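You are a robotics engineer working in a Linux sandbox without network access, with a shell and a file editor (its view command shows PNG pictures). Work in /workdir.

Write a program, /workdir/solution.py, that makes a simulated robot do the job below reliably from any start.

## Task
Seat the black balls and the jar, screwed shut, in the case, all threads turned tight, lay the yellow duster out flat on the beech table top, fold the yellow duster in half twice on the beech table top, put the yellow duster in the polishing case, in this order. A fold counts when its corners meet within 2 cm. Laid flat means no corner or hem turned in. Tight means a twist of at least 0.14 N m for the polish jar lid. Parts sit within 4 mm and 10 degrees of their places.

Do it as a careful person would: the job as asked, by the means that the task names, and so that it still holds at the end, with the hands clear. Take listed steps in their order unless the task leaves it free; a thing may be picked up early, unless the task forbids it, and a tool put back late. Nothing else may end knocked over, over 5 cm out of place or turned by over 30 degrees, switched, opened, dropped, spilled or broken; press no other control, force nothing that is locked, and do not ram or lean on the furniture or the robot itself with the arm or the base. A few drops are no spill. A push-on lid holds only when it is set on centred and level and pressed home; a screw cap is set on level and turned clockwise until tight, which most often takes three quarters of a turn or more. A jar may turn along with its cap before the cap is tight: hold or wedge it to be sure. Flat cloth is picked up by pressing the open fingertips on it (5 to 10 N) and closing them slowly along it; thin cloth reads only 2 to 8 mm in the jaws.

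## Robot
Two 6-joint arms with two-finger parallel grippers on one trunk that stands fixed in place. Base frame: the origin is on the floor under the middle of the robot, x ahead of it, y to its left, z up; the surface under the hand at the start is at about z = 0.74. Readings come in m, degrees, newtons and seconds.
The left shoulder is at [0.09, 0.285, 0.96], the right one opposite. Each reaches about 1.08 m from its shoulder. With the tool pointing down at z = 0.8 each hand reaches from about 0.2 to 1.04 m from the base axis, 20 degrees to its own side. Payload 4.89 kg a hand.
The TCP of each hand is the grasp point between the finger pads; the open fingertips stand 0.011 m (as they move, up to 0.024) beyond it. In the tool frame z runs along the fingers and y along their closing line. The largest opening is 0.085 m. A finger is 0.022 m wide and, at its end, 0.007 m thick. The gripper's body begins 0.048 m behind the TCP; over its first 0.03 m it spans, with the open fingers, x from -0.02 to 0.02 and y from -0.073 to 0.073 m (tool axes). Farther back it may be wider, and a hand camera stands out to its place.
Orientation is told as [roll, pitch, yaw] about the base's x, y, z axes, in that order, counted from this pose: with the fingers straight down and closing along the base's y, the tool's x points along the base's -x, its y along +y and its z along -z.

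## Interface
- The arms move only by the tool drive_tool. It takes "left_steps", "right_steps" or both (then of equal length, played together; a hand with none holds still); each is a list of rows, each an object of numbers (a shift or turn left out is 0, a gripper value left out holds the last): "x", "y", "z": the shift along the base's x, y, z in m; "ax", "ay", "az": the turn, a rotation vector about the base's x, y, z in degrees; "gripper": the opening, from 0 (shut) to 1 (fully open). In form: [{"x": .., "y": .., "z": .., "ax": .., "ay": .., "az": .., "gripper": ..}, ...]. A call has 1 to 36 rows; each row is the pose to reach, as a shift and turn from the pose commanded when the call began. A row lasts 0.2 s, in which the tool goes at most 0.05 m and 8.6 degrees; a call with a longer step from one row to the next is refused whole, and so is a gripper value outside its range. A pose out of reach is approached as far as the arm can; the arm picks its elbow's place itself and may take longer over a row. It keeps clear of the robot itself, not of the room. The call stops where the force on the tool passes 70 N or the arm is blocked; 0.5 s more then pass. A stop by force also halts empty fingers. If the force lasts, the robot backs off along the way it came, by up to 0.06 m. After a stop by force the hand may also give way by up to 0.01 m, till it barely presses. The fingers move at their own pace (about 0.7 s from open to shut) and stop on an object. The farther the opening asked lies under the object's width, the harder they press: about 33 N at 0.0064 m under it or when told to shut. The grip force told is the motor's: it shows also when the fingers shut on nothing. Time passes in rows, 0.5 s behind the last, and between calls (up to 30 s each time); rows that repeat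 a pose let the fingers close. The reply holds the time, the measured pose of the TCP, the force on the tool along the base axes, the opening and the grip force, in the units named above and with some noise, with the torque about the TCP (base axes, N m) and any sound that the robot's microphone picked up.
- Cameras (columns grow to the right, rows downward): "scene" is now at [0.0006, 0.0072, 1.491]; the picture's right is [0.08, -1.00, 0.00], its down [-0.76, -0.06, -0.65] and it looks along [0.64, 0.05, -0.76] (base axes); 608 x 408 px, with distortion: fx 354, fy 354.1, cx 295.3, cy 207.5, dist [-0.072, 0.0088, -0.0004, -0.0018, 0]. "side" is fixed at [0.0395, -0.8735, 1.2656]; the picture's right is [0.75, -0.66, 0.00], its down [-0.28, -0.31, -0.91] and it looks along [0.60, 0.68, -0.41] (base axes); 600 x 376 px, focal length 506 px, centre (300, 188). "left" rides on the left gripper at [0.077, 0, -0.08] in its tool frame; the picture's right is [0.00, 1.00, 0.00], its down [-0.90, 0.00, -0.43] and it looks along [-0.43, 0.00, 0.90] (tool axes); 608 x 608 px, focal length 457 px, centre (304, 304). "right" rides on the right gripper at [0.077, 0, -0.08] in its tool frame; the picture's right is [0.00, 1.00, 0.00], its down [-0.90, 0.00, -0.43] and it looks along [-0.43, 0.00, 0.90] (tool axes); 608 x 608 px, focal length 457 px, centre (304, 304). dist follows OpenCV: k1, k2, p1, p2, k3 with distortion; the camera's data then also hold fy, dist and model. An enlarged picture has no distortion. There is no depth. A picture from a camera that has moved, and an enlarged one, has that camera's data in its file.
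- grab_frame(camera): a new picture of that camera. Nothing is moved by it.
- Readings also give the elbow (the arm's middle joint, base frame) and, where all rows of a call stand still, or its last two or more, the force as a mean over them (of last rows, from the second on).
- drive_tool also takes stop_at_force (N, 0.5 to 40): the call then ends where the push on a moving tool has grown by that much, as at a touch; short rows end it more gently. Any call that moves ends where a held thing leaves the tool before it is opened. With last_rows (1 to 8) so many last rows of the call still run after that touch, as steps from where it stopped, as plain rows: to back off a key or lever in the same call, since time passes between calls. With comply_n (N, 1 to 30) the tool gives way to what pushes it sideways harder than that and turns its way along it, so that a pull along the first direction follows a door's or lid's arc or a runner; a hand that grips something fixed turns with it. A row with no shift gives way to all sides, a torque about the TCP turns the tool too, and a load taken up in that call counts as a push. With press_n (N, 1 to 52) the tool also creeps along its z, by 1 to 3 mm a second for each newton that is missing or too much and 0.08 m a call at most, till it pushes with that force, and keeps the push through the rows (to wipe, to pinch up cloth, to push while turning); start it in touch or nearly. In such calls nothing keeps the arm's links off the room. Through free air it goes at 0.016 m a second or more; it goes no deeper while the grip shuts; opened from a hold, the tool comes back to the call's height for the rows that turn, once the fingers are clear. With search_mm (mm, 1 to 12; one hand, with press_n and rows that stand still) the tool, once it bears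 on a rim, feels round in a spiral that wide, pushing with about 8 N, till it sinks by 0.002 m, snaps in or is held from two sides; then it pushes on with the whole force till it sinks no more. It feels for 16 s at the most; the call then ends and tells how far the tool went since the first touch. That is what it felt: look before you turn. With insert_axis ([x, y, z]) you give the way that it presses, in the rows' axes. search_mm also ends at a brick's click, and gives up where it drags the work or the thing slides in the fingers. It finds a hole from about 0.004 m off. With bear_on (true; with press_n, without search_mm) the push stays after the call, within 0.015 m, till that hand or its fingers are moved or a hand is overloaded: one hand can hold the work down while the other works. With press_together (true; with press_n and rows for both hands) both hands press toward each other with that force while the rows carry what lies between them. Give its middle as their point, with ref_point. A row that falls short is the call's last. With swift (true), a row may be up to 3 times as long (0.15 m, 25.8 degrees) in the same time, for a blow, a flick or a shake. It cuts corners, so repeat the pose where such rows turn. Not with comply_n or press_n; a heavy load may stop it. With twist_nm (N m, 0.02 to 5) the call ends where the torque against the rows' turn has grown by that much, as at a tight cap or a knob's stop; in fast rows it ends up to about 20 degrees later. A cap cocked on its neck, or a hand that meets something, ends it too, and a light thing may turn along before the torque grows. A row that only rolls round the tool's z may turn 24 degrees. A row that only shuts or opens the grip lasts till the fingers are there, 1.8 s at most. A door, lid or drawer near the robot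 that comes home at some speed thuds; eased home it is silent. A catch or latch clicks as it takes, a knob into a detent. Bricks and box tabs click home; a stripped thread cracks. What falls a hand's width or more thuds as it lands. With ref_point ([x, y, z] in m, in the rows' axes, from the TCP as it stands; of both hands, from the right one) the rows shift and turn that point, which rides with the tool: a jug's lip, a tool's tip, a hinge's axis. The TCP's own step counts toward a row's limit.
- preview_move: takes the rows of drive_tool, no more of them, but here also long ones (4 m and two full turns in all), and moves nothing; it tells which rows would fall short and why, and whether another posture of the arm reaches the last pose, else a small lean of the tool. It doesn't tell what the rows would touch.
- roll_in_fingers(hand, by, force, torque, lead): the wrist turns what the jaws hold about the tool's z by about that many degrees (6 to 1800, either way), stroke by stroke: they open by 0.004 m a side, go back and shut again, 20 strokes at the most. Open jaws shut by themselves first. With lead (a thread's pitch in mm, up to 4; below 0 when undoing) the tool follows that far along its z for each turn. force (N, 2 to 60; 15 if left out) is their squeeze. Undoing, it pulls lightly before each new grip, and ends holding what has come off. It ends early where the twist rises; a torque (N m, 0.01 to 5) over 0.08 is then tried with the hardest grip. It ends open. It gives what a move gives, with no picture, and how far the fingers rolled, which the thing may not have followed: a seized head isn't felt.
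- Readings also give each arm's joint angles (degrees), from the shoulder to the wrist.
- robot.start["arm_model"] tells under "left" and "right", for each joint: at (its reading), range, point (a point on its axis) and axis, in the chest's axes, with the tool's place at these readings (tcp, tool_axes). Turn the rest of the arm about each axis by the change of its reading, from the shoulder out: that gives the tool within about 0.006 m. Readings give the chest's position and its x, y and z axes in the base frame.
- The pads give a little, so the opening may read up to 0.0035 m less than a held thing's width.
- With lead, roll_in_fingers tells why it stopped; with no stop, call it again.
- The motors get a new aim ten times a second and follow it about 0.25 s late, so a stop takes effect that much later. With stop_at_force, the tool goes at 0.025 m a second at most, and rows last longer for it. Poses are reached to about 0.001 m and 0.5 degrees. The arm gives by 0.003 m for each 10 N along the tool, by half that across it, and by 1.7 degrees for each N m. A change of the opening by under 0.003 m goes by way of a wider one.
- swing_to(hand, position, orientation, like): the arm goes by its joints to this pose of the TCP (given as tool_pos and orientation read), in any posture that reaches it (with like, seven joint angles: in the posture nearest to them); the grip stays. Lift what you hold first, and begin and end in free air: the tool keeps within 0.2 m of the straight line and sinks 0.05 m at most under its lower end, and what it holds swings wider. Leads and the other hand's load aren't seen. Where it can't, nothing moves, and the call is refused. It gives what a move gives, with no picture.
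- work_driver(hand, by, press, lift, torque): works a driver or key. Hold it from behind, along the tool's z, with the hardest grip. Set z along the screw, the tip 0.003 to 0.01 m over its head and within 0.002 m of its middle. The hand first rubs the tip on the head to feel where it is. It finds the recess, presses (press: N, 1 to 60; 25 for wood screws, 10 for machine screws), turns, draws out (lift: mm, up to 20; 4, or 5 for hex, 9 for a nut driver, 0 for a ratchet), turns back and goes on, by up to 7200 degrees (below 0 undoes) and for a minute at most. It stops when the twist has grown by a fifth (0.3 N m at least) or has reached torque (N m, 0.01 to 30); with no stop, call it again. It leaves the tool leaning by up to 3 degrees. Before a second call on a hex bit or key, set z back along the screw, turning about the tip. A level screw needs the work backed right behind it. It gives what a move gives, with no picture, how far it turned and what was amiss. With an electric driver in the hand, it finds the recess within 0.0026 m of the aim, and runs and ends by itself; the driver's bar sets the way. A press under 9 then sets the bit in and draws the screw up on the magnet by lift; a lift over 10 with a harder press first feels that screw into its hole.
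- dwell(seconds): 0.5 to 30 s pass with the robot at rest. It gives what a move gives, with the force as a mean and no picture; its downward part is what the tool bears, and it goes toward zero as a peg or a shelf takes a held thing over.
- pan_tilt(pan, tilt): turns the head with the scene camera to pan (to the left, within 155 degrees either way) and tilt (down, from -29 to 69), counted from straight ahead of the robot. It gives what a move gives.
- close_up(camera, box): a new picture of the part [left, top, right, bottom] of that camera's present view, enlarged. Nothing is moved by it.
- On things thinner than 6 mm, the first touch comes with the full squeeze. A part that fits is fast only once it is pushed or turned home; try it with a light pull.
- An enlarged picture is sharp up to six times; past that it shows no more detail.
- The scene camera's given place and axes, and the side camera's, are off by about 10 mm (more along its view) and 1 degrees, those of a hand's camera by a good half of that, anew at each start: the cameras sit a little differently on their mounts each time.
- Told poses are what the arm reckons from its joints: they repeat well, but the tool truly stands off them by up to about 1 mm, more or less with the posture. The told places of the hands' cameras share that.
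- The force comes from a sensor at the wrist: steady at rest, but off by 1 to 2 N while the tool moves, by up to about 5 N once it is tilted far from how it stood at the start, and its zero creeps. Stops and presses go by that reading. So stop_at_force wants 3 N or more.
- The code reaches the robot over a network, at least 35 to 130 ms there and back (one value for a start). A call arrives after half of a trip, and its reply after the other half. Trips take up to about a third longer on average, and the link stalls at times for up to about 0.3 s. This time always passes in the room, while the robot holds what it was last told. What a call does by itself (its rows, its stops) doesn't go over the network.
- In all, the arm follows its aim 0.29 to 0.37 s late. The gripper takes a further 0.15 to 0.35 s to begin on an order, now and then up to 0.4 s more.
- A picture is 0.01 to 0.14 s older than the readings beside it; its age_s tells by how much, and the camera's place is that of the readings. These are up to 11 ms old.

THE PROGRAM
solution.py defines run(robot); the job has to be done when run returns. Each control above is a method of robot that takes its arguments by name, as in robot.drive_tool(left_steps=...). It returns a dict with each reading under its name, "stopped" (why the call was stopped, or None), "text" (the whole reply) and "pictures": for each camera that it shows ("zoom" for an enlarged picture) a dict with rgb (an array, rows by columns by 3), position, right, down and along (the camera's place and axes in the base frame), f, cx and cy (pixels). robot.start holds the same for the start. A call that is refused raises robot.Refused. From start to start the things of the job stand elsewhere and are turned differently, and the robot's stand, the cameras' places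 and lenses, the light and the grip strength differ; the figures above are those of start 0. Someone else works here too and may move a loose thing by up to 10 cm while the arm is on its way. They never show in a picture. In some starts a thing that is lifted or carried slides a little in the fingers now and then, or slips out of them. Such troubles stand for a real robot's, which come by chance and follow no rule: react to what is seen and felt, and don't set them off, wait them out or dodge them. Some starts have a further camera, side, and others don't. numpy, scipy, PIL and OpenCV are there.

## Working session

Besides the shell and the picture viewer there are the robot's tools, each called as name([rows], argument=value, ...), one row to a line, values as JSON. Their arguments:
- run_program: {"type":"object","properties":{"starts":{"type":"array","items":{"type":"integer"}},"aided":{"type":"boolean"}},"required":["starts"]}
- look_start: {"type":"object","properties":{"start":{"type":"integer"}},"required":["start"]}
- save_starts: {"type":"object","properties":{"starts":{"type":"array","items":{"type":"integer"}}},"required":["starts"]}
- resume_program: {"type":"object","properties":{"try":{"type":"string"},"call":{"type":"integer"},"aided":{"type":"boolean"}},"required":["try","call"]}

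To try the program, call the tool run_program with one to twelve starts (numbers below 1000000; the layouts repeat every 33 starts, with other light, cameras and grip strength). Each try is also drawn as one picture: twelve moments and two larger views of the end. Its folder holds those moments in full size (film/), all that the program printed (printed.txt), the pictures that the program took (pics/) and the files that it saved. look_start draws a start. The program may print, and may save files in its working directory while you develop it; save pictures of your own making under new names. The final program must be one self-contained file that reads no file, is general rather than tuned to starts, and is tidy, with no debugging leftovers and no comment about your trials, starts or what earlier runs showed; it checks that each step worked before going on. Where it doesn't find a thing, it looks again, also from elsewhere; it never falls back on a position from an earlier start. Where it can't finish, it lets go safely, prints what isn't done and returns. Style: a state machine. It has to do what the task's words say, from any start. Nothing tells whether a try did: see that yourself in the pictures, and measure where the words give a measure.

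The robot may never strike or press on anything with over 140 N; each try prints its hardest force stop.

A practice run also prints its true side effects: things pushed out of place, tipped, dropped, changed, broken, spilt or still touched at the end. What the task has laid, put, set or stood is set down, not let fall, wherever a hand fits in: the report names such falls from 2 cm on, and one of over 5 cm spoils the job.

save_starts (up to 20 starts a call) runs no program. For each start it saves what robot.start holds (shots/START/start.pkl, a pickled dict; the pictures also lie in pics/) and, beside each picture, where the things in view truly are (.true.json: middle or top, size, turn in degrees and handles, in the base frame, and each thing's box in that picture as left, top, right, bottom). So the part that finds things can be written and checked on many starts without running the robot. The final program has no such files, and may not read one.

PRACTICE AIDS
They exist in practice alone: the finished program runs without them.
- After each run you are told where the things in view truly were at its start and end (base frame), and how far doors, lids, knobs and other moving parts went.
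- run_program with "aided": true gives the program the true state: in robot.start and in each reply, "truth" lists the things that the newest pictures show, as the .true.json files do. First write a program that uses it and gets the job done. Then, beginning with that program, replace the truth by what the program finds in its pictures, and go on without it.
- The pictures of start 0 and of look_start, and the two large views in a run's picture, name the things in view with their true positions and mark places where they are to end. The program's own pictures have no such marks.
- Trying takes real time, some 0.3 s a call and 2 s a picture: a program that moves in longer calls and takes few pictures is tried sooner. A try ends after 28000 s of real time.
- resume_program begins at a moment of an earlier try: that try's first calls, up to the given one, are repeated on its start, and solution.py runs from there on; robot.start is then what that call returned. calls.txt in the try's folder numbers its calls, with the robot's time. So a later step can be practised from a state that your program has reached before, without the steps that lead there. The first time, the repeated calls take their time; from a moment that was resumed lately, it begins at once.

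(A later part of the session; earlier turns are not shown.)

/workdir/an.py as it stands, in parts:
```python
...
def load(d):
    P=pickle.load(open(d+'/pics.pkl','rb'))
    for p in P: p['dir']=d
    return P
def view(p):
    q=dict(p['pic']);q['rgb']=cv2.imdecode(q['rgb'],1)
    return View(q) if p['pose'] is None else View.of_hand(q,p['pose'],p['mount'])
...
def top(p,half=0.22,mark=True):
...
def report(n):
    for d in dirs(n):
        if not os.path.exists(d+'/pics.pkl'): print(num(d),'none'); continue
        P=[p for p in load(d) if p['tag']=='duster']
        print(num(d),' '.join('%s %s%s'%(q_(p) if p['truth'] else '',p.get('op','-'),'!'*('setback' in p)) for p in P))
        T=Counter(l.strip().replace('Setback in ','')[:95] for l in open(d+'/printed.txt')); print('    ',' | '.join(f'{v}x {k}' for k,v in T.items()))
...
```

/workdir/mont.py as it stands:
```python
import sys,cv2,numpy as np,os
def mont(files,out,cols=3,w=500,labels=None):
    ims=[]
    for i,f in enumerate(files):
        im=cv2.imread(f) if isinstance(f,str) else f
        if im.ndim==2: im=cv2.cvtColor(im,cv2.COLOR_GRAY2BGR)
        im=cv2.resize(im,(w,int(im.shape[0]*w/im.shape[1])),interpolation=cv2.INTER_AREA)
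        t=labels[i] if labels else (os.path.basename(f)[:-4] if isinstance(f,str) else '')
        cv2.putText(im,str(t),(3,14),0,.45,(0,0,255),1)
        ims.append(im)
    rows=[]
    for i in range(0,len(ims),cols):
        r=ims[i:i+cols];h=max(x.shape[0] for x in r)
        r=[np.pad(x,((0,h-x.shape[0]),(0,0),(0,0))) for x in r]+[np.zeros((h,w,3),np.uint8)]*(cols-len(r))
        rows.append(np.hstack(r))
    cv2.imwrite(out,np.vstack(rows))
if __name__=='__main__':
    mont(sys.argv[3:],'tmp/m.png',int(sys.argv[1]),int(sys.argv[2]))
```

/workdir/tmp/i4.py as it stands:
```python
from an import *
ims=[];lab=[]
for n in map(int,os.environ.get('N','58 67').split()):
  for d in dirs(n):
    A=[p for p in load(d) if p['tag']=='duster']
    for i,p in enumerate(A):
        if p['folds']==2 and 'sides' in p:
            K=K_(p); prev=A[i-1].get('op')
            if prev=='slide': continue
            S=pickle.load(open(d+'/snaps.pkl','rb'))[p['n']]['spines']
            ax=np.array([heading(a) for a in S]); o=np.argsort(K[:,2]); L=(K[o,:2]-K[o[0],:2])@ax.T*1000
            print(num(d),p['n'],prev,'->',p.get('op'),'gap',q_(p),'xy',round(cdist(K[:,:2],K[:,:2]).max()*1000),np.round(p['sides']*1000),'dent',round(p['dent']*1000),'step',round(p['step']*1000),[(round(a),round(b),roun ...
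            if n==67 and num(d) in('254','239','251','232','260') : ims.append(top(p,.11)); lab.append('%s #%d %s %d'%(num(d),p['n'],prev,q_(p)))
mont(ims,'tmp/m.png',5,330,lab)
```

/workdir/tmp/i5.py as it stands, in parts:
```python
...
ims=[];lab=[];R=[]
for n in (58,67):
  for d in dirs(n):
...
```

run_program(starts=[270,273,275,276,279,281,282,285,288,291,294,296], aided=true)

```text
start 270: the program ran to its end; ended at 832 s after 382 calls; force stops 0; side effects: none; picture: runs/068_start270/film.png
truly, at the start (base frame, m): polish jar middle [0.471, -0.128, 0.763], turned -101.0 degrees; black ball middle [0.476, -0.289, 0.746], turned 142.0 degrees; polish jar lid middle [0.5, -0.565, 0.746], turned 164.0 degrees; yellow duster middle [0.647, 0.259, 0.761], its own corners [[0.683, 0.241, 0.741], [0.658, 0.166, 0.741], [0.585, 0.265, 0.764], [0.681, 0.401, 0.741]], 23% lying open; beech table top top [0.693, -0.02, 0.74], turned 90.0 degrees; polishing case top [0.629, -0.335, 0.745], turned -90.0 degrees; polishing case middle [0.663, -0.335, 0.75], turned -90.0 degrees; ball rest middle [0.467, -0.418, 0.744], turned 0.0 degrees
truly, at the end (base frame, m): polish jar middle [0.757, -0.336, 0.767], turned -152.0 degrees; black ball middle [0.757, -0.267, 0.762], turned 148.0 degrees; black ball middle [0.757, -0.406, 0.762], turned -136.0 degrees; polish jar lid middle [0.757, -0.336, 0.788], turned 106.0 degrees; yellow duster middle [0.631, -0.337, 0.752], its own corners [[0.57, -0.258, 0.748], [0.575, -0.256, 0.746], [0.567, -0.272, 0.755], [0.569, -0.27, 0.755]], 24% lying open; beech table top top [0.693, -0.02, 0.74], turned 90.0 degrees; polishing case top [0.631, -0.336, 0.745], turned -90.0 degrees; ball rest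 middle [0.467, -0.418, 0.744], turned 0.0 degrees; polishing case middle [0.665, -0.336, 0.75], turned -90.0 degrees
truly, parts that move: light switch rocker turns from -7 (shut) to 7 (open) degrees: 7 at the start, 7 to 7 on the way, 7 at the end
The job is done.

start 273: the program ran to its end; ended at 1090 s after 501 calls; force stops 0; side effects: none; picture: runs/068_start273/film.png
truly, at the start (base frame, m): polish jar middle [0.52, -0.039, 0.763], turned -142.0 degrees; black ball middle [0.553, -0.45, 0.746], turned -70.0 degrees; black ball middle [0.497, -0.233, 0.746], turned 177.0 degrees; polish jar lid middle [0.487, -0.127, 0.746], turned 172.0 degrees; yellow duster middle [0.693, 0.479, 0.753], its own corners [[0.721, 0.483, 0.741], [0.749, 0.377, 0.742], [0.618, 0.484, 0.742], [0.691, 0.62, 0.741]], 24% lying open; beech table top top [0.743, 0.08, 0.74], turned 90.0 degrees; polishing case top [0.679, -0.235, 0.745], turned -90.0 degrees; polishing case middle [0.713, -0.235, 0.75], turned -90.0 degrees; ball rest middle [0.517, -0.318, 0.744], turned 0.0 degrees
truly, at the end (base frame, m): polish jar middle [0.806, -0.235, 0.767], turned -151.0 degrees; black ball middle [0.807, -0.305, 0.762], turned -57.0 degrees; black ball middle [0.806, -0.164, 0.762], turned 178.0 degrees; polish jar lid middle [0.806, -0.235, 0.788], turned 82.0 degrees; yellow duster middle [0.682, -0.233, 0.751], its own corners [[0.605, -0.174, 0.75], [0.611, -0.172, 0.751], [0.601, -0.167, 0.746], [0.607, -0.169, 0.747]], 23% lying open; beech table top top [0.743, 0.08, 0.74], turned 90.0 degrees; polishing case top [0.68, -0.234, 0.745], turned -90.0 degrees; ball rest middle [0.517, -0.318, 0.744], turned 0.0 degrees
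truly, parts that move: light switch rocker turns from -7 (shut) to 7 (open) degrees: 7 at the start, 7 to 7 on the way, 7 at the end
The job is done.

start 275: the program ran to its end; ended at 1710 s after 768 calls; force stops 0; side effects: none; picture: runs/068_start275/film.png
truly, at the start (base frame, m): polish jar middle [0.616, -0.112, 0.763], turned -168.0 degrees; black ball middle [0.707, -0.429, 0.746], turned 105.0 degrees; polish jar lid middle [0.506, -0.157, 0.746], turned 79.0 degrees; yellow duster middle [0.645, 0.368, 0.762], its own corners [[0.639, 0.385, 0.741], [0.628, 0.271, 0.741], [0.617, 0.367, 0.775], [0.66, 0.478, 0.741]], 20% lying open; beech table top top [0.743, 0.03, 0.74], turned 90.0 degrees; polishing case top [0.679, -0.285, 0.745], turned -90.0 degrees; ball rest middle [0.517, -0.368, 0.744], turned 0.0 degrees; polishing case middle [0.713, -0.285, 0.75], turned -90.0 degrees
truly, at the end (base frame, m): polish jar middle [0.808, -0.286, 0.767], turned 148.0 degrees; polish jar lid middle [0.808, -0.286, 0.788], turned -6.0 degrees; yellow duster middle [0.686, -0.283, 0.752], its own corners [[0.605, -0.224, 0.747], [0.619, -0.224, 0.758], [0.607, -0.221, 0.746], [0.612, -0.22, 0.747]], 23% lying open; beech table top top [0.743, 0.03, 0.74], turned 90.0 degrees; polishing case top [0.682, -0.285, 0.745], turned -90.0 degrees; ball rest middle [0.517, -0.368, 0.744], turned 0.0 degrees
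truly, parts that move: light switch rocker turns from -7 (shut) to 7 (open) degrees: 7 at the start, 7 to 7 on the way, 7 at the end
Setback in screwing the jar shut: the lid is not held as it should be
Setback in laying the duster flat: the fingers have no hold of the duster
The job is done.

start 276: the program ran to its end; ended at 1704 s after 739 calls; force stops 0; side effects: none; picture: runs/068_start276/film.png
truly, at the start (base frame, m): polish jar middle [0.708, -0.463, 0.763], turned -115.0 degrees; black ball middle [0.599, -0.207, 0.746], turned -95.0 degrees; black ball middle [0.579, -0.326, 0.751], turned -79.0 degrees; polish jar lid middle [0.672, -0.103, 0.746], turned -151.0 degrees; yellow duster middle [0.776, 0.352, 0.762], its own corners [[0.786, 0.357, 0.74], [0.767, 0.25, 0.742], [0.723, 0.362, 0.765], [0.825, 0.466, 0.741]], 23% lying open; beech table top top [0.793, 0.03, 0.74], turned 90.0 degrees; polishing case top [0.729, -0.285, 0.745], turned -90.0 degrees; ball rest middle [0.571, -0.306, 0.744], turned 23.0 degrees; polishing case middle [0.763, -0.285, 0.75], turned -90.0 degrees
truly, at the end (base frame, m): polish jar middle [0.856, -0.283, 0.767], turned -92.0 degrees; polish jar lid middle [0.856, -0.283, 0.788], turned 111.0 degrees; yellow duster middle [0.674, 0.112, 0.747], its own corners [[0.726, 0.023, 0.742], [0.733, 0.029, 0.755], [0.763, 0.078, 0.744], [0.746, 0.101, 0.757]], 28% lying open; beech table top top [0.793, 0.03, 0.74], turned 90.0 degrees; polishing case top [0.73, -0.284, 0.745], turned -90.0 degrees; ball rest middle [0.571, -0.306, 0.744], turned 23.0 degrees
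Setback in laying the duster flat: the fingers have no hold of the duster
Setback in laying the duster flat: the fingers have no hold of the duster
Setback in laying the duster flat: the fingers have no hold of the duster
CUT

start 279: the program ran to its end; ended at 822 s after 363 calls; force stops 0; side effects: none; picture: runs/068_start279/film.png
truly, at the start (base frame, m): polish jar middle [0.626, -0.123, 0.763], turned -27.0 degrees; black ball middle [0.566, -0.197, 0.746], turned -170.0 degrees; black ball middle [0.529, -0.377, 0.746], turned 72.0 degrees; polish jar lid middle [0.577, -0.311, 0.746], turned -80.0 degrees; yellow duster middle [0.78, 0.345, 0.76], its own corners [[0.792, 0.341, 0.741], [0.752, 0.249, 0.741], [0.805, 0.297, 0.767], [0.78, 0.471, 0.741]], 22% lying open; beech table top top [0.793, -0.02, 0.74], turned 90.0 degrees; polishing case top [0.729, -0.335, 0.745], turned -90.0 degrees; ball rest middle [0.567, -0.418, 0.744], turned 0.0 degrees; polishing case middle [0.763, -0.335, 0.75], turned -90.0 degrees
truly, at the end (base frame, m): polish jar middle [0.855, -0.334, 0.767], turned -32.0 degrees; black ball middle [0.855, -0.405, 0.762], turned 173.0 degrees; black ball middle [0.855, -0.265, 0.762], turned 88.0 degrees; polish jar lid middle [0.855, -0.334, 0.788], turned -166.0 degrees; yellow duster middle [0.726, -0.336, 0.751], its own corners [[0.647, -0.278, 0.747], [0.651, -0.276, 0.747], [0.648, -0.273, 0.746], [0.662, -0.271, 0.748]], 25% lying open; beech table top top [0.793, -0.02, 0.74], turned 90.0 degrees; polishing case top [0.729, -0.334, 0.745], turned -90.0 degrees; ball rest middle [0.567, -0.418, 0.744], turned 0.0 degrees; polishing case middle [0.763, -0.334, 0.75], turned -90.0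 degrees
truly, parts that move: light switch rocker turns from -7 (shut) to 7 (open) degrees: 7 at the start, 7 to 7 on the way, 7 at the end
The job is done.

start 281: the program ran to its end; ended at 678 s after 335 calls; force stops 0; side effects: none; picture: runs/068_start281/film.png
truly, at the start (base frame, m): polish jar middle [0.479, -0.107, 0.763], turned -27.0 degrees; black ball middle [0.58, -0.449, 0.746], turned 155.0 degrees; black ball middle [0.387, -0.229, 0.746], turned -108.0 degrees; polish jar lid middle [0.433, -0.193, 0.746], turned -94.0 degrees; yellow duster middle [0.576, 0.387, 0.759], its own corners [[0.575, 0.402, 0.741], [0.506, 0.304, 0.741], [0.671, 0.346, 0.741], [0.618, 0.497, 0.741]], 28% lying open; beech table top top [0.643, 0.03, 0.74], turned 90.0 degrees; polishing case top [0.579, -0.285, 0.745], turned -90.0 degrees; polishing case middle [0.613, -0.285, 0.75], turned -90.0 degrees; ball rest middle [0.417, -0.368, 0.744], turned 0.0 degrees
truly, at the end (base frame, m): polish jar middle [0.706, -0.285, 0.767], turned -31.0 degrees; black ball middle [0.706, -0.215, 0.762], turned 170.0 degrees; black ball middle [0.706, -0.355, 0.762], turned -122.0 degrees; polish jar lid middle [0.706, -0.285, 0.788], turned 176.0 degrees; yellow duster middle [0.585, -0.28, 0.75], its own corners [[0.506, -0.219, 0.747], [0.511, -0.218, 0.747], [0.506, -0.218, 0.746], [0.516, -0.215, 0.75]], 24% lying open; beech table top top [0.643, 0.03, 0.74], turned 90.0 degrees; polishing case top [0.58, -0.285, 0.745], turned -90.0 degrees; ball rest middle [0.417, -0.368, 0.744], turned 0.0 degrees; polishing case middle [0.614, -0.285, 0.75], turned -90.0 degrees; light switch rocker middle [0.933, 0.5, 1.143], turned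 to 7.0 degrees (shut -7.0, open 7.0)
truly, parts that move: light switch rocker turns from -7 (shut) to 7 (open) degrees: 7 at the start, 7 to 7 on the way, 7 at the end
Setback in screwing the jar shut: the lid is no longer where it was seen
The job is done.

start 282: the program ran to its end; ended at 642 s after 310 calls; force stops 0; side effects: none; picture: runs/068_start282/film.png
truly, at the start (base frame, m): polish jar middle [0.603, -0.259, 0.763], turned -174.0 degrees; black ball middle [0.745, -0.132, 0.746], turned 20.0 degrees; black ball middle [0.605, -0.196, 0.746], turned -118.0 degrees; polish jar lid middle [0.712, -0.494, 0.746], turned 35.0 degrees; yellow duster middle [0.696, 0.377, 0.762], its own corners [[0.704, 0.39, 0.741], [0.729, 0.297, 0.741], [0.664, 0.344, 0.787], [0.67, 0.509, 0.741]], 20% lying open; beech table top top [0.843, 0.03, 0.74], turned 90.0 degrees; polishing case top [0.779, -0.285, 0.745], turned -90.0 degrees; ball rest middle [0.617, -0.368, 0.744], turned 0.0 degrees; polishing case middle [0.813, -0.285, 0.75], turned -90.0 degrees
truly, at the end (base frame, m): polish jar middle [0.906, -0.285, 0.767], turned -152.0 degrees; polish jar lid middle [0.906, -0.285, 0.788], turned -31.0 degrees; yellow duster middle [0.782, -0.281, 0.749], its own corners [[0.704, -0.214, 0.746], [0.707, -0.216, 0.747], [0.705, -0.217, 0.747], [0.71, -0.218, 0.75]], 24% lying open; beech table top top [0.843, 0.03, 0.74], turned 90.0 degrees; polishing case top [0.78, -0.285, 0.745], turned -90.0 degrees; ball rest middle [0.617, -0.368, 0.744], turned 0.0 degrees
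truly, parts that move: light switch rocker turns from -7 (shut) to 7 (open) degrees: 7 at the start, 7 to 7 on the way, 7 at the end
The job is done.

start 285: the program ran to its end; ended at 681 s after 333 calls; force stops 0; side effects: none; picture: runs/068_start285/film.png
truly, at the start (base frame, m): polish jar middle [0.642, -0.029, 0.763], turned -48.0 degrees; black ball middle [0.495, -0.438, 0.746], turned 150.0 degrees; black ball middle [0.546, -0.077, 0.746], turned 163.0 degrees; polish jar lid middle [0.445, -0.112, 0.746], turned 17.0 degrees; yellow duster middle [0.577, 0.402, 0.757], its own corners [[0.579, 0.42, 0.741], [0.585, 0.303, 0.741], [0.581, 0.353, 0.776], [0.624, 0.54, 0.741]], 27% lying open; beech table top top [0.693, 0.08, 0.74], turned 90.0 degrees; polishing case top [0.629, -0.235, 0.745], turned -90.0 degrees; ball rest middle [0.467, -0.318, 0.744], turned 0.0 degrees; polishing case middle [0.663, -0.235, 0.75], turned -90.0 degrees; light switch rocker middle [0.984, 0.55, 1.143], turned to 7.0 degrees (shut -7.0, open 7.0)
truly, at the end (base frame, m): polish jar middle [0.756, -0.235, 0.767], turned -92.0 degrees; black ball middle [0.756, -0.165, 0.762], turned 162.0 degrees; polish jar lid middle [0.756, -0.235, 0.788], turned -84.0 degrees; yellow duster middle [0.63, -0.235, 0.748], its own corners [[0.552, -0.17, 0.746], [0.561, -0.172, 0.75], [0.555, -0.17, 0.75], [0.554, -0.169, 0.749]], 26% lying open; beech table top top [0.693, 0.08, 0.74], turned 90.0 degrees; polishing case top [0.63, -0.235, 0.745], turned -90.0 degrees; ball rest middle [0.467, -0.318, 0.744], turned 0.0 degrees
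truly, parts that move: light switch rocker turns from -7 (shut) to 7 (open) degrees: 7 at the start, 7 to 7 on the way, 7 at the end
The job is done.

start 288: the program ran to its end; ended at 653 s after 314 calls; force stops 0; side effects: none; picture: runs/068_start288/film.png
truly, at the start (base frame, m): polish jar middle [0.681, -0.256, 0.763], turned -148.0 degrees; black ball middle [0.697, -0.591, 0.746], turned -155.0 degrees; black ball middle [0.736, -0.593, 0.746], turned -167.0 degrees; polish jar lid middle [0.671, -0.35, 0.746], turned 120.0 degrees; yellow duster middle [0.85, 0.206, 0.758], its own corners [[0.878, 0.194, 0.741], [0.828, 0.102, 0.744], [0.826, 0.239, 0.787], [0.898, 0.339, 0.741]], 22% lying open; beech table top top [0.893, -0.12, 0.74], turned 90.0 degrees; polishing case top [0.829, -0.435, 0.745], turned -90.0 degrees; ball rest middle [0.667, -0.518, 0.744], turned 0.0 degrees
truly, at the end (base frame, m): polish jar middle [0.956, -0.435, 0.767], turned -152.0 degrees; black ball middle [0.956, -0.505, 0.762], turned -126.0 degrees; black ball middle [0.955, -0.365, 0.762], turned -137.0 degrees; polish jar lid middle [0.956, -0.435, 0.788], turned 27.0 degrees; yellow duster middle [0.824, -0.441, 0.75], its own corners [[0.758, -0.37, 0.751], [0.758, -0.37, 0.747], [0.753, -0.374, 0.747], [0.756, -0.365, 0.746]], 25% lying open; beech table top top [0.893, -0.12, 0.74], turned 90.0 degrees; polishing case top [0.83, -0.435, 0.745], turned -90.0 degrees; ball rest middle [0.667, -0.518, 0.744], turned 0.0 degrees
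truly, parts that move: light switch rocker turns from -7 (shut) to 7 (open) degrees: 7 at the start, 7 to 7 on the way, 7 at the end
The job is done.

start 291: the program ran to its end; ended at 995 s after 449 calls; force stops 0; side effects: none; picture: runs/068_start291/film.png
truly, at the start (base frame, m): polish jar middle [0.513, -0.031, 0.763], turned -133.0 degrees; black ball middle [0.475, -0.091, 0.746], turned 137.0 degrees; black ball middle [0.604, -0.331, 0.746], turned 170.0 degrees; polish jar lid middle [0.518, -0.178, 0.746], turned -96.0 degrees; yellow duster middle [0.666, 0.38, 0.761], its own corners [[0.67, 0.398, 0.741], [0.642, 0.297, 0.741], [0.684, 0.32, 0.76], [0.711, 0.495, 0.741]], 22% lying open; beech table top top [0.743, 0.13, 0.74], turned 90.0 degrees; polishing case top [0.679, -0.185, 0.745], turned -90.0 degrees; ball rest middle [0.517, -0.268, 0.744], turned 0.0 degrees; polishing case middle [0.713, -0.185, 0.75], turned -90.0 degrees
truly, at the end (base frame, m): polish jar middle [0.806, -0.185, 0.767], turned -151.0 degrees; black ball middle [0.806, -0.255, 0.762], turned 107.0 degrees; polish jar lid middle [0.806, -0.185, 0.788], turned 147.0 degrees; yellow duster middle [0.679, -0.181, 0.749], its own corners [[0.608, -0.107, 0.746], [0.613, -0.116, 0.751], [0.605, -0.115, 0.747], [0.612, -0.108, 0.747]], 24% lying open; beech table top top [0.743, 0.13, 0.74], turned 90.0 degrees; polishing case top [0.68, -0.185, 0.745], turned -90.0 degrees; ball rest middle [0.517, -0.268, 0.744], turned 0.0 degrees
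Setback in laying the duster flat: the fingers have no hold of the duster
Setback in laying the duster flat: the fingers have no hold of the duster
The job is done.

start 294: the program ran to its end; ended at 722 s after 336 calls; force stops 0; side effects: none; picture: runs/068_start294/film.png
truly, at the start (base frame, m): polish jar middle [0.515, -0.045, 0.763], turned -4.0 degrees; black ball middle [0.497, -0.122, 0.746], turned 11.0 degrees; black ball middle [0.645, -0.389, 0.746], turned 98.0 degrees; polish jar lid middle [0.587, -0.387, 0.746], turned 125.0 degrees; yellow duster middle [0.717, 0.471, 0.757], its own corners [[0.716, 0.485, 0.741], [0.757, 0.395, 0.743], [0.755, 0.52, 0.782], [0.713, 0.616, 0.741]], 26% lying open; beech table top top [0.743, 0.13, 0.74], turned 90.0 degrees; polishing case top [0.679, -0.185, 0.745], turned -90.0 degrees; polishing case middle [0.713, -0.185, 0.75], turned -90.0 degrees; ball rest middle [0.517, -0.268, 0.744], turned 0.0 degrees
truly, at the end (base frame, m): polish jar middle [0.806, -0.184, 0.767], turned -31.0 degrees; polish jar lid middle [0.806, -0.184, 0.788], turned 69.0 degrees; yellow duster middle [0.681, -0.182, 0.752], its own corners [[0.602, -0.128, 0.747], [0.604, -0.125, 0.747], [0.602, -0.124, 0.746], [0.611, -0.126, 0.75]], 23% lying open; beech table top top [0.743, 0.13, 0.74], turned 90.0 degrees; polishing case top [0.68, -0.184, 0.745], turned -90.0 degrees; ball rest middle [0.517, -0.268, 0.744], turned 0.0 degrees
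truly, parts that move: light switch rocker turns from -7 (shut) to 7 (open) degrees: 7 at the start, 7 to 7 on the way, 7 at the end
The job is done.

start 296: the program ran to its end; ended at 927 s after 429 calls; force stops 0; side effects: none; picture: runs/068_start296/film.png
truly, at the start (base frame, m): polish jar middle [0.605, -0.176, 0.763], turned -179.0 degrees; black ball middle [0.473, -0.418, 0.746], turned -174.0 degrees; black ball middle [0.66, -0.214, 0.746], turned -14.0 degrees; polish jar lid middle [0.517, -0.338, 0.746], turned -100.0 degrees; yellow duster middle [0.694, 0.302, 0.756], its own corners [[0.714, 0.31, 0.74], [0.758, 0.212, 0.747], [0.651, 0.261, 0.759], [0.694, 0.439, 0.741]], 21% lying open; beech table top top [0.743, -0.07, 0.74], turned 90.0 degrees; polishing case top [0.679, -0.385, 0.745], turned -90.0 degrees; ball rest middle [0.517, -0.468, 0.744], turned 0.0 degrees; polishing case middle [0.713, -0.385, 0.75], turned -90.0 degrees
truly, at the end (base frame, m): polish jar middle [0.807, -0.384, 0.767], turned 149.0 degrees; black ball middle [0.807, -0.454, 0.762], turned -14.0 degrees; polish jar lid middle [0.807, -0.384, 0.788], turned 171.0 degrees; yellow duster middle [0.684, -0.38, 0.754], its own corners [[0.607, -0.326, 0.747], [0.605, -0.322, 0.746], [0.609, -0.318, 0.746], [0.645, -0.305, 0.747]], 24% lying open; beech table top top [0.743, -0.07, 0.74], turned 90.0 degrees; polishing case top [0.681, -0.384, 0.745], turned -90.0 degrees; ball rest middle [0.517, -0.468, 0.744], turned 0.0 degrees; polishing case middle [0.715, -0.384, 0.75], turned -90.0 degrees
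truly, parts that move: light switch rocker turns from -7 (shut) to 7 (open) degrees: 7 at the start, 7 to 7 on the way, 7 at the end
Setback in the first fold: the fingers have no hold of the duster
The job is done.
```

```bash
cd /workdir; python3 - <<'E'
from an import *
report(68)
E
sed -i "s/if n==67 and num(d) in('254','239','251','232','260') :/if num(d) in os.environ.get('S','').split():/; s/mont(ims,'tmp\/m.png',5,330,lab)/mont(ims,'tmp\/m.png',6,290,lab)/" tmp/i4.py; N=68 S="270 273 275 276 296" python3 - < tmp/i4.py
```

```text
270 79 pair 107 slide 101 pair 273 tug 285 pair 277 smooth 277 slide 174 pair 184 pair 271 tug 291 fold1 3 slide 5 fold2 17 slide 16 stow 20 -
     1x The job is done.
273 110 slide 105 pair 112 slide 113 pair 190 slide 183 pair 273 smooth 286 fold1 7 slide 9 fold2 16 sweep 28 sweep 22 single 51 slide 54 pair 56 slide 57 pair 270 tug 287 tug 289 fold1 6 slide 5 fold2 7 slide 8 stow 12 -
     1x The job is done.
275 95 pair 133 slide 127 pair 277 smooth 278 tug 289 fold1 7 slide 13 fold2 17 single 14 pair 279 smooth 276 tug 281 tug 282 tug 282 fold1 9 slide 13 fold2 21 single 62 pair! 67 pair 72 slide 68 pair 257 pair 237 slide 227 pair 240 pair 245 single 142 slide 76 pair 258 smooth 201 pair 271 smooth 277 tug 281 fold1 13 slide 17 fold2 16 slide 16 stow 18 -
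     1x screwing the jar shut: the lid is not held as it should be | 1x laying the duster flat: the fingers have no hold of the duster | 1x The job is done.
276 109 pair 96 slide 80 pair 240 slide 236 pair 272 smooth 267 pair 288 fold1 7 slide 14 single 35 pair 19 slide 16 pair 259 smooth 268 tug 281 tug 282 fold1 10 single! 9 single 22 pair 88 slide 88 pair 268 smooth 274 tug 279 tug 281 pair 269 smooth 280 slide 219 slide 200 pair 268 smooth 268 tug 282 fold1 10 slide 12 fold2 28 single! 7 single! 9 single 16 slide 16 -
     3x laying the duster flat: the fingers have no hold of the duster | 1x CUT
279 76 pair 148 slide 151 pair 250 smooth 249 tug 237 tug 233 tug 231 pair 283 tug 288 fold1 8 slide 8 fold2 7 slide 6 stow 17 -
     1x The job is done.
281 104 slide 87 pair 154 slide 143 pair 270 tug 284 tug 287 fold1 10 slide 9 fold2 10 slide 9 stow 11 -
     1x screwing the jar shut: the lid is no longer where it was seen | 1x The job is done.
282 92 slide 90 pair 101 slide 100 pair 281 tug 290 fold1 6 slide 7 fold2 7 slide 7 stow 8 -
     1x The job is done.
285 61 pair 133 slide 134 pair 131 pair 286 smooth 288 fold1 6 slide 6 slide 6 fold2 12 slide 12 stow 10 -
     1x The job is done.
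288 105 pair 96 slide 99 pair 277 tug 288 fold1 19 slide 23 fold2 23 sweep 17 slide 17 stow 10 -
     1x The job is done.
291 52 pair 106 slide 107 pair 147 slide 157 pair! 157 pair! 162 pair 153 slide 161 pair 270 smooth 280 tug 279 tug 277 tug 275 pair 287 fold1 8 slide 7 fold2 9 slide 8 stow 11 -
     2x laying the duster flat: the fingers have no hold of the duster | 1x The job is done.
294 99 slide 93 pair 183 slide 184 pair 274 smooth 272 tug 285 pair 288 fold1 10 slide 12 fold2 8 slide 8 stow 10 -
     1x The job is done.
296 108 pair 188 slide 188 pair 155 slide 155 pair 98 slide 114 pair 82 pair 275 smooth 285 fold1! 262 tug 270 tug 292 fold1 2 slide 7 fold2 17 slide 18 stow 43 -
     1x the first fold: the fingers have no hold of the duster | 1x The job is done.
270 345 fold2 -> slide gap 17 xy 14 [146. 150. 150. 154.] dent 3 step 0 [(0, 0, 1), (1, -1, 4), (13, -4, 12), (10, 0, 12)]
270 378 stow -> None gap 20 xy 18 [133. 135. 148. 157.] dent 8 step 12 [(0, 0, 6), (2, -5, 8), (16, -8, 15), (14, -6, 15)]
273 303 fold2 -> sweep gap 16 xy 10 [146. 147. 148. 149.] dent 1 step 55 [(0, 0, 1), (1, -6, 2), (8, 1, 9), (9, 0, 14)]
273 313 sweep -> sweep gap 28 xy 27 [145. 147. 148. 149.] dent 1 step 62 [(0, 0, 1), (2, -6, 4), (27, -1, 9), (10, 9, 19)]
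273 323 sweep -> single gap 22 xy 22 [147. 147. 148. 148.] dent 1 step 57 [(0, 0, 1), (1, -6, 2), (21, -5, 6), (7, 0, 14)]
273 464 fold2 -> slide gap 7 xy 7 [137. 147. 150. 151.] dent 2 step 0 [(0, 0, 1), (0, 5, 3), (3, -1, 5), (2, 5, 6)]
273 497 stow -> None gap 12 xy 11 [128. 136. 149. 152.] dent 6 step 0 [(0, 0, 6), (2, 6, 7), (7, 4, 10), (5, 10, 11)]
275 293 fold2 -> single gap 17 xy 14 [144. 148. 152. 152.] dent 6 step 15 [(0, 0, 1), (0, -6, 1), (8, -11, 5), (7, -10, 13)]
275 423 fold2 -> single gap 21 xy 12 [146. 149. 152. 152.] dent 8 step 21 [(0, 0, 3), (3, 0, 4), (10, -6, 9), (8, 0, 22)]
275 731 fold2 -> slide gap 16 xy 9 [146. 149. 149. 150.] dent 5 step 8 [(0, 0, 1), (3, -4, 2), (0, 5, 2), (5, 5, 15)]
275 764 stow -> None gap 18 xy 14 [128. 135. 150. 150.] dent 8 step 0 [(0, 0, 6), (3, -2, 7), (-1, 5, 7), (3, 12, 18)]
276 690 fold2 -> single gap 28 xy 23 [145. 149. 150. 151.] dent 5 step 20 [(0, 0, 1), (1, 3, 9), (5, -3, 11), (14, 18, 17)]
279 323 fold2 -> slide gap 7 xy 6 [146. 147. 147. 151.] dent 2 step 0 [(0, 0, 1), (2, 0, 2), (1, 6, 2), (-1, 5, 5)]
279 359 stow -> None gap 17 xy 17 [139. 144. 148. 149.] dent 6 step 11 [(0, 0, 6), (5, -1, 7), (3, 3, 7), (-2, 14, 8)]
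281 295 fold2 -> slide gap 10 xy 8 [146. 148. 148. 150.] dent 2 step 0 [(0, 0, 1), (0, -1, 2), (-1, 7, 2), (-4, 2, 10)]
281 331 stow -> None gap 11 xy 11 [135. 136. 150. 152.] dent 9 step 0 [(0, 0, 6), (1, 0, 7), (0, 5, 7), (-3, 10, 10)]
282 273 fold2 -> slide gap 7 xy 5 [147. 147. 148. 151.] dent 1 step 0 [(0, 0, 1), (2, 3, 2), (4, 1, 2), (5, 1, 6)]
282 306 stow -> None gap 8 xy 7 [137. 142. 152. 152.] dent 5 step 0 [(0, 0, 6), (2, 3, 7), (3, 1, 7), (4, 6, 10)]
285 296 fold2 -> slide gap 12 xy 11 [146. 147. 147. 151.] dent 1 step 6 [(0, 0, 1), (1, 4, 3), (1, 8, 4), (1, 11, 5)]
285 329 stow -> None gap 10 xy 9 [144. 147. 149. 150.] dent 3 step 6 [(0, 0, 6), (-1, 2, 9), (1, 9, 10), (0, 3, 10)]
288 261 fold2 -> sweep gap 23 xy 17 [141. 143. 145. 155.] dent 6 step 69 [(0, 0, 1), (13, -1, 1), (-2, 7, 1), (-1, 8, 17)]
288 271 sweep -> slide gap 17 xy 17 [148. 150. 153. 154.] dent 4 step 0 [(0, 0, 1), (13, -1, 1), (-2, 7, 1), (1, -6, 4)]
288 310 stow -> None gap 10 xy 9 [134. 141. 149. 153.] dent 5 step 6 [(0, 0, 6), (5, 2, 7), (9, -3, 7), (5, 2, 11)]
291 412 fold2 -> slide gap 9 xy 7 [146. 146. 147. 150.] dent 1 step 0 [(0, 0, 1), (4, 1, 2), (0, 7, 2), (1, 7, 6)]
291 445 stow -> None gap 11 xy 10 [137. 137. 153. 156.] dent 7 step 7 [(0, 0, 6), (8, -3, 7), (1, 4, 7), (9, 5, 11)]
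294 299 fold2 -> slide gap 8 xy 6 [145. 147. 148. 151.] dent 4 step 0 [(0, 0, 1), (4, -1, 2), (0, 3, 2), (0, 3, 7)]
294 332 stow -> None gap 10 xy 9 [136. 139. 143. 148.] dent 7 step 5 [(0, 0, 6), (4, 0, 7), (1, 2, 7), (2, 9, 10)]
296 392 fold2 -> slide gap 17 xy 17 [143. 149. 152. 153.] dent 5 step 7 [(0, 0, 1), (1, -1, 1), (6, -10, 3), (12, -12, 3)]
296 425 stow -> None gap 43 xy 43 [137. 138. 144. 148.] dent 6 step 2 [(0, 0, 6), (-4, 4, 6), (4, 2, 7), (-18, 39, 7)]
```

View /workdir/tmp/m.png

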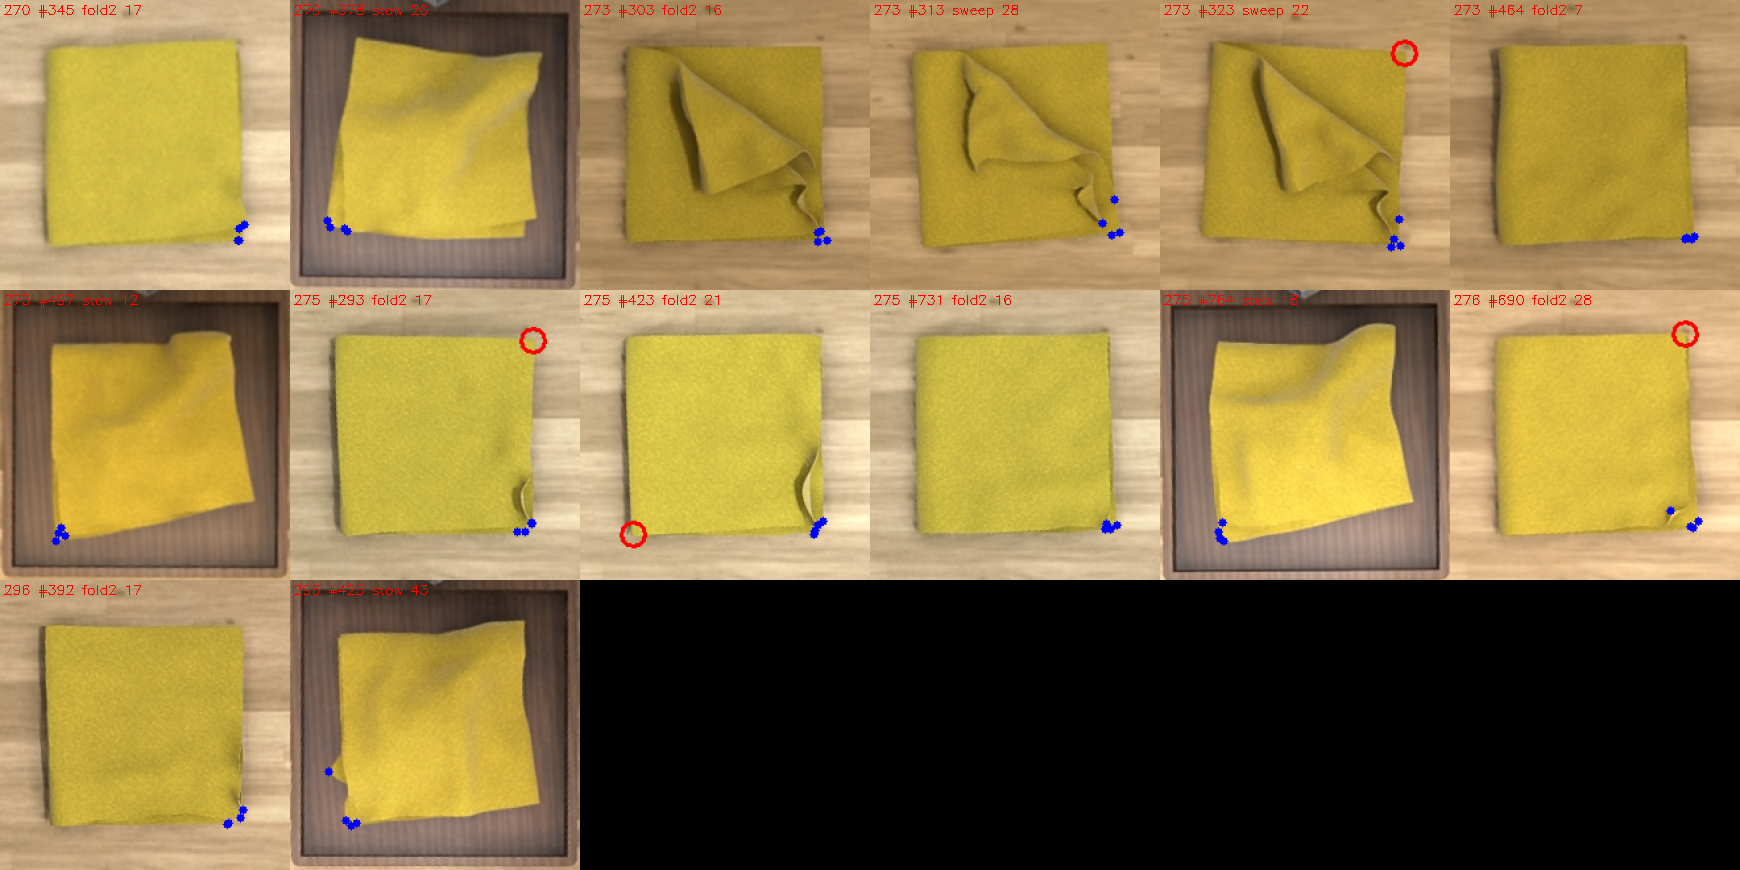

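```bash
cd /workdir && awk '/^#392 /,0' runs/068_start296/log.txt | grep -E "TRUE|NOTE op|widths|right_steps': [0-9]+[,}]" | grep -v "left_steps" | cut -c1-200 | head -40; sed -i 's/for n in (58,67):/for n in map(int,os.environ.get("N","68").split()):/; s/flap=q.get(.step.,0)>.017/flap=q.get("step",0)>.014/' tmp/i5.py; python3 - < tmp/i5.py; grep -h "NOTE edge" runs/068_*/log.txt; grep -E "NOTE (sides|op|folds)" runs/068_start276/log.txt | grep -A2 "folds 1" | cut -c1-120
```

```text
#392 t841.1 TRUE seen [[0.579, 0.252, 0.743], [0.573, 0.254, 0.743], [0.568, 0.263, 0.741], [0.567, 0.264, 0.741]] open 0.2700 top 0.7560 {}
#395 t845.5 NOTE op slide cost 0.0000
#405 t872.9 TRUE seen [[0.474, -0.097, 0.743], [0.478, -0.091, 0.743], [0.487, -0.088, 0.741], [0.489, -0.088, 0.741]] open 0.2600 top 0.7560 {}
#408 t877.6 NOTE op stow picks [[0.566, -0.2158]]
#410 t882.7   . drive_tool {'right_steps': 4} r [0.5662, -0.2158, 0.7881] [-54.6, -0.1, 0.2] w 0.0804 g 0.0000 F [0.7, -1.0, 0.5] Tz 0.0400 
#411 t886.1   . drive_tool {'right_steps': 16, 'stop_at_force': 4.0} r [0.5666, -0.2156, 0.7559] [-54.6, 0.1, 0.3] w 0.0804 g 0.5000 F [1.1, -1.3, 2.2] Tz 0.0200 stopped in row 14 (right hand): the fo
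#412 t887.8   . drive_tool {'right_steps': 5, 'press_n': 9} r [0.567, -0.2157, 0.7545] [-54.6, 0.1, 0.3] w 0.0815 g 4.4000 F [0.3, -1.2, 9.2] Tz 0.0200 
#413 t896.4   . drive_tool {'right_steps': 12, 'press_n': 9} r [0.5676, -0.2157, 0.7663] [-54.6, -0.0, -0.1] w 0.0051 g 7.0000 F [1.1, -0.9, 8.9] Tz 0.0000 
#414 t897.9   . drive_tool {'right_steps': 4} r [0.5663, -0.2157, 0.7695] [-54.6, -0.3, -0.3] w 0.0047 g 5.3000 F [1.0, -1.1, -0.4] Tz 0.0000 
#414 t897.9 NOTE widths 0.0047
#415 t900.6   . drive_tool {'right_steps': 10} r [0.5963, -0.2891, 0.8239] [-49.9, -0.1, 0.2] w 0.0044 g 4.5000 F [0.7, -0.9, -0.3] Tz 0.0200 
#415 t900.6 NOTE widths 0.0044
#416 t900.6 TRUE laid [[0.517, -0.207, 0.742], [0.516, -0.197, 0.741], [0.521, -0.189, 0.741], [0.523, -0.188, 0.741]] open 0.1400 top 0.8330 {}
#417 t905.0   . drive_tool {'right_steps': 18} r [0.7171, -0.4194, 0.7788] [-45.2, 0.1, -0.1] w 0.0044 g 4.3000 F [-0.1, -1.0, 0.6] Tz 0.0200 
#417 t905.0 NOTE widths 0.0044
#418 t905.0 TRUE laid [[0.607, -0.334, 0.747], [0.607, -0.329, 0.746], [0.61, -0.321, 0.746], [0.637, -0.305, 0.751]] open 0.1800 top 0.7890 {}
#419 t906.7   . drive_tool {'right_steps': 12, 'stop_at_force': 4.0} r [0.7178, -0.4195, 0.7729] [-45.2, 0.2, -0.1] w 0.0047 g 5.0000 F [1.0, -0.9, 2.0] Tz 0.0100 stopped in row 5 (right hand): the fo
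#420 t908.4   . drive_tool {'right_steps': 5, 'press_n': 5} r [0.7177, -0.4195, 0.7719] [-45.2, 0.3, -0.1] w 0.0047 g 5.4000 F [0.6, -1.0, 4.5] Tz 0.0200 
#421 t913.9   . drive_tool {'right_steps': 12, 'press_n': 5} r [0.7175, -0.4194, 0.7576] [-45.2, 0.4, 0.3] w 0.0844 g 1.7000 F [-0.4, -0.4, 4.9] Tz 0.0400 
#422 t915.6   . drive_tool {'right_steps': 5} r [0.7171, -0.4195, 0.8372] [-45.2, 0.2, 0.1] w 0.0840 g 0.0000 F [0.6, -1.1, -0.8] Tz 0.0100 
#425 t919.4 TRUE seen [[0.607, -0.326, 0.747], [0.605, -0.322, 0.746], [0.609, -0.318, 0.746], [0.645, -0.305, 0.747]] open 0.2400 top 0.7710 {}
270 len 266 meas 281 corner-side len 282 inner skew -1 true inner [2. 2.] over [15. 15.] [-23. -18.] gap -0 off [11. -1.] moved [-0. -0.] [[0.0092]] 
273 len 264 meas 279 corner-side len 291 inner skew -0 true inner [-2.  4.] over [15. 16.] [-23. -14.] gap 0 off [8. 4.] moved [-1. -2.] [[0.0096]] FLAP
273 len 264 meas 279 corner-side len 281 inner skew 1 true inner [-2.  3.] over [18. 20.] [-15. -16.] gap 0 off [ 2. -0.] moved [-1. -4.] [[0.0019]] 
275 len 266 meas 280 corner-side len 286 inner skew 0 true inner [-2.  3.] over [11. 17.] [-25. -14.] gap 2 off [ 7. -7.] moved [-2.  4.] [[0.0029]] FLAP
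275 len 266 meas 281 corner-side len 285 inner skew 1 true inner [2. 3.] over [10. 16.] [-26. -17.] gap 2 off [ 7. -3.] moved [-2.  2.] [[0.0025]] FLAP
275 len 267 meas 283 corner-side len 289 inner skew -2 true inner [-1.  7.] over [15. 27.] [-14.  -2.] gap 2 off [ 4. -2.] moved [-2. -3.] [[0.0022]] 
276 len 266 meas 281 corner-side len 281 inner skew -1 true inner [-1.  4.] over [ 6. 17.] [-19. -19.] gap 2 off [9. 6.] moved [-2. -4.] [[0.0019]] FLAP
279 len 264 meas 283 corner-side len 285 inner skew 1 true inner [-1.  6.] over [21. 24.] [-13.  -9.] gap 0 off [ 0. -0.] moved [ 1. -1.] [[0.0019]] 
281 len 268 meas 288 corner-side len 289 inner skew 0 true inner [1. 9.] over [20. 25.] [-11.  -3.] gap 2 off [-1. -3.] moved [-1. -2.] [[0.0021]] 
282 len 265 meas 281 corner-side len 280 inner skew 0 true inner [-1.  3.] over [21. 24.] [-20. -14.] gap 2 off [ 4. -0.] moved [ 1. -3.] [[0.0019]] 
285 len 262 meas 278 corner-side len 289 inner skew -2 true inner [-3.  2.] over [19. 20.] [-11. -11.] gap 0 off [0. 7.] moved [ 0. -1.] [[0.002]] 
288 len 263 meas 277 corner-side len 291 inner skew -1 true inner [-5.  2.] over [10. 22.] [-28.  -8.] gap 1 off [-6.  1.] moved [-2. -1.] [[0.0024]] FLAP
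291 len 268 meas 286 corner-side len 287 inner skew 0 true inner [-1.  6.] over [17. 22.] [-14. -11.] gap 2 off [2. 0.] moved [-0. -3.] [[0.0019]] 
294 len 267 meas 287 corner-side len 288 inner skew 0 true inner [0. 4.] over [20. 23.] [-13.  -3.] gap 2 off [ 2. -1.] moved [-1. -0.] [[0.002]] 
296 len 267 meas 277 corner-side len 284 inner skew 1 true inner [2. 3.] over [18. 21.] [-21. -15.] gap 2 off [  8. -10.] moved [-2.  1.] [[0.0025]] 
#318 t694.8 NOTE edge [0.592, 0.579] 44 0.0000
#276 t569.1 NOTE edge [0.642, 0.68] 44 0.0004
#265 t518.4 NOTE edge [0.642, 0.63] 44 0.0001
#288 t613.5 NOTE edge [0.692, 0.631] 44 0.0005
#296 t665.3 NOTE edge [0.692, 0.581] 44 0.0004
#267 t528.7 NOTE edge [0.544, 0.63] 44 0.0004
#245 t498.3 NOTE edge [0.742, 0.632] 44 0.0005
#254 t511.7 NOTE edge [0.594, 0.68] 44 0.0003
#234 t479.0 NOTE edge [0.7884, 0.4807] 44 0.0006
#385 t851.4 NOTE edge [0.642, 0.73] 44 0.0001
#272 t577.3 NOTE edge [0.64, 0.73] 44 0.0000
#365 t784.2 NOTE edge [0.642, 0.53] 44 0.0006
#285 t608.2 NOTE folds 1 cover 0.5101
#285 t608.2 NOTE sides [0.1476, 0.1486, 0.2957, 0.2972] dent 0.0052 step 0.0000
#288 t613.5 NOTE op slide cost 0.0000
#303 t642.2 NOTE folds 1 cover 0.4803
#303 t642.2 NOTE sides [0.1462, 0.1483, 0.2779, 0.287] dent 0.0172 step 0.0000
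#303 t642.2 NOTE op single picks [[0.7638, 0.3633]] cost 0.7333
--
#423 t947.0 NOTE folds 1 cover 0.5034
#423 t947.0 NOTE sides [0.1469, 0.1473, 0.2924, 0.2962] dent 0.0067 step 0.0173
#423 t947.0 NOTE op single picks [[0.7445, -0.0348]] cost 0.4961
--
#663 t1541.5 NOTE folds 1 cover 0.5042
#663 t1541.5 NOTE sides [0.1451, 0.1465, 0.2927, 0.3007] dent 0.0064 step 0.0000
#663 t1541.5 NOTE op slide cost 0.0000
#678 t1570.1 NOTE folds 1 cover 0.4742
#678 t1570.1 NOTE sides [0.1448, 0.1457, 0.2807, 0.2816] dent 0.0069 step 0.0000
#678 t1570.1 NOTE op fold2 picks [[0.6914, 0.3607], [0.6911, 0.6418]]
```

```bash
cd /workdir && python3 - <<'E'
from an import *
ims=[];lab=[]
A=load('runs/068_start296')
for p in A:
    if p['n']>=380 and p['tag'] in('duster','laid'):
        ims.append(top(p,.12 if p['folds']==2 else .17) if p['tag']=='duster' else view(p).rgb[...,::-1]); lab.append('296 %d %s'%(p['n'],p.get('op','')))
for s in (276,275):
  for p in load('runs/068_start%d'%s):
    if p['tag']=='duster' and p['folds']==1 and p.get('op')!='slide': ims.append(top(p,.17)); lab.append('%d %d %s'%(s,p['n'],p.get('op','')))
mont(ims,'tmp/m2.png',5,350,lab)
E
```

```text
(no output)
```

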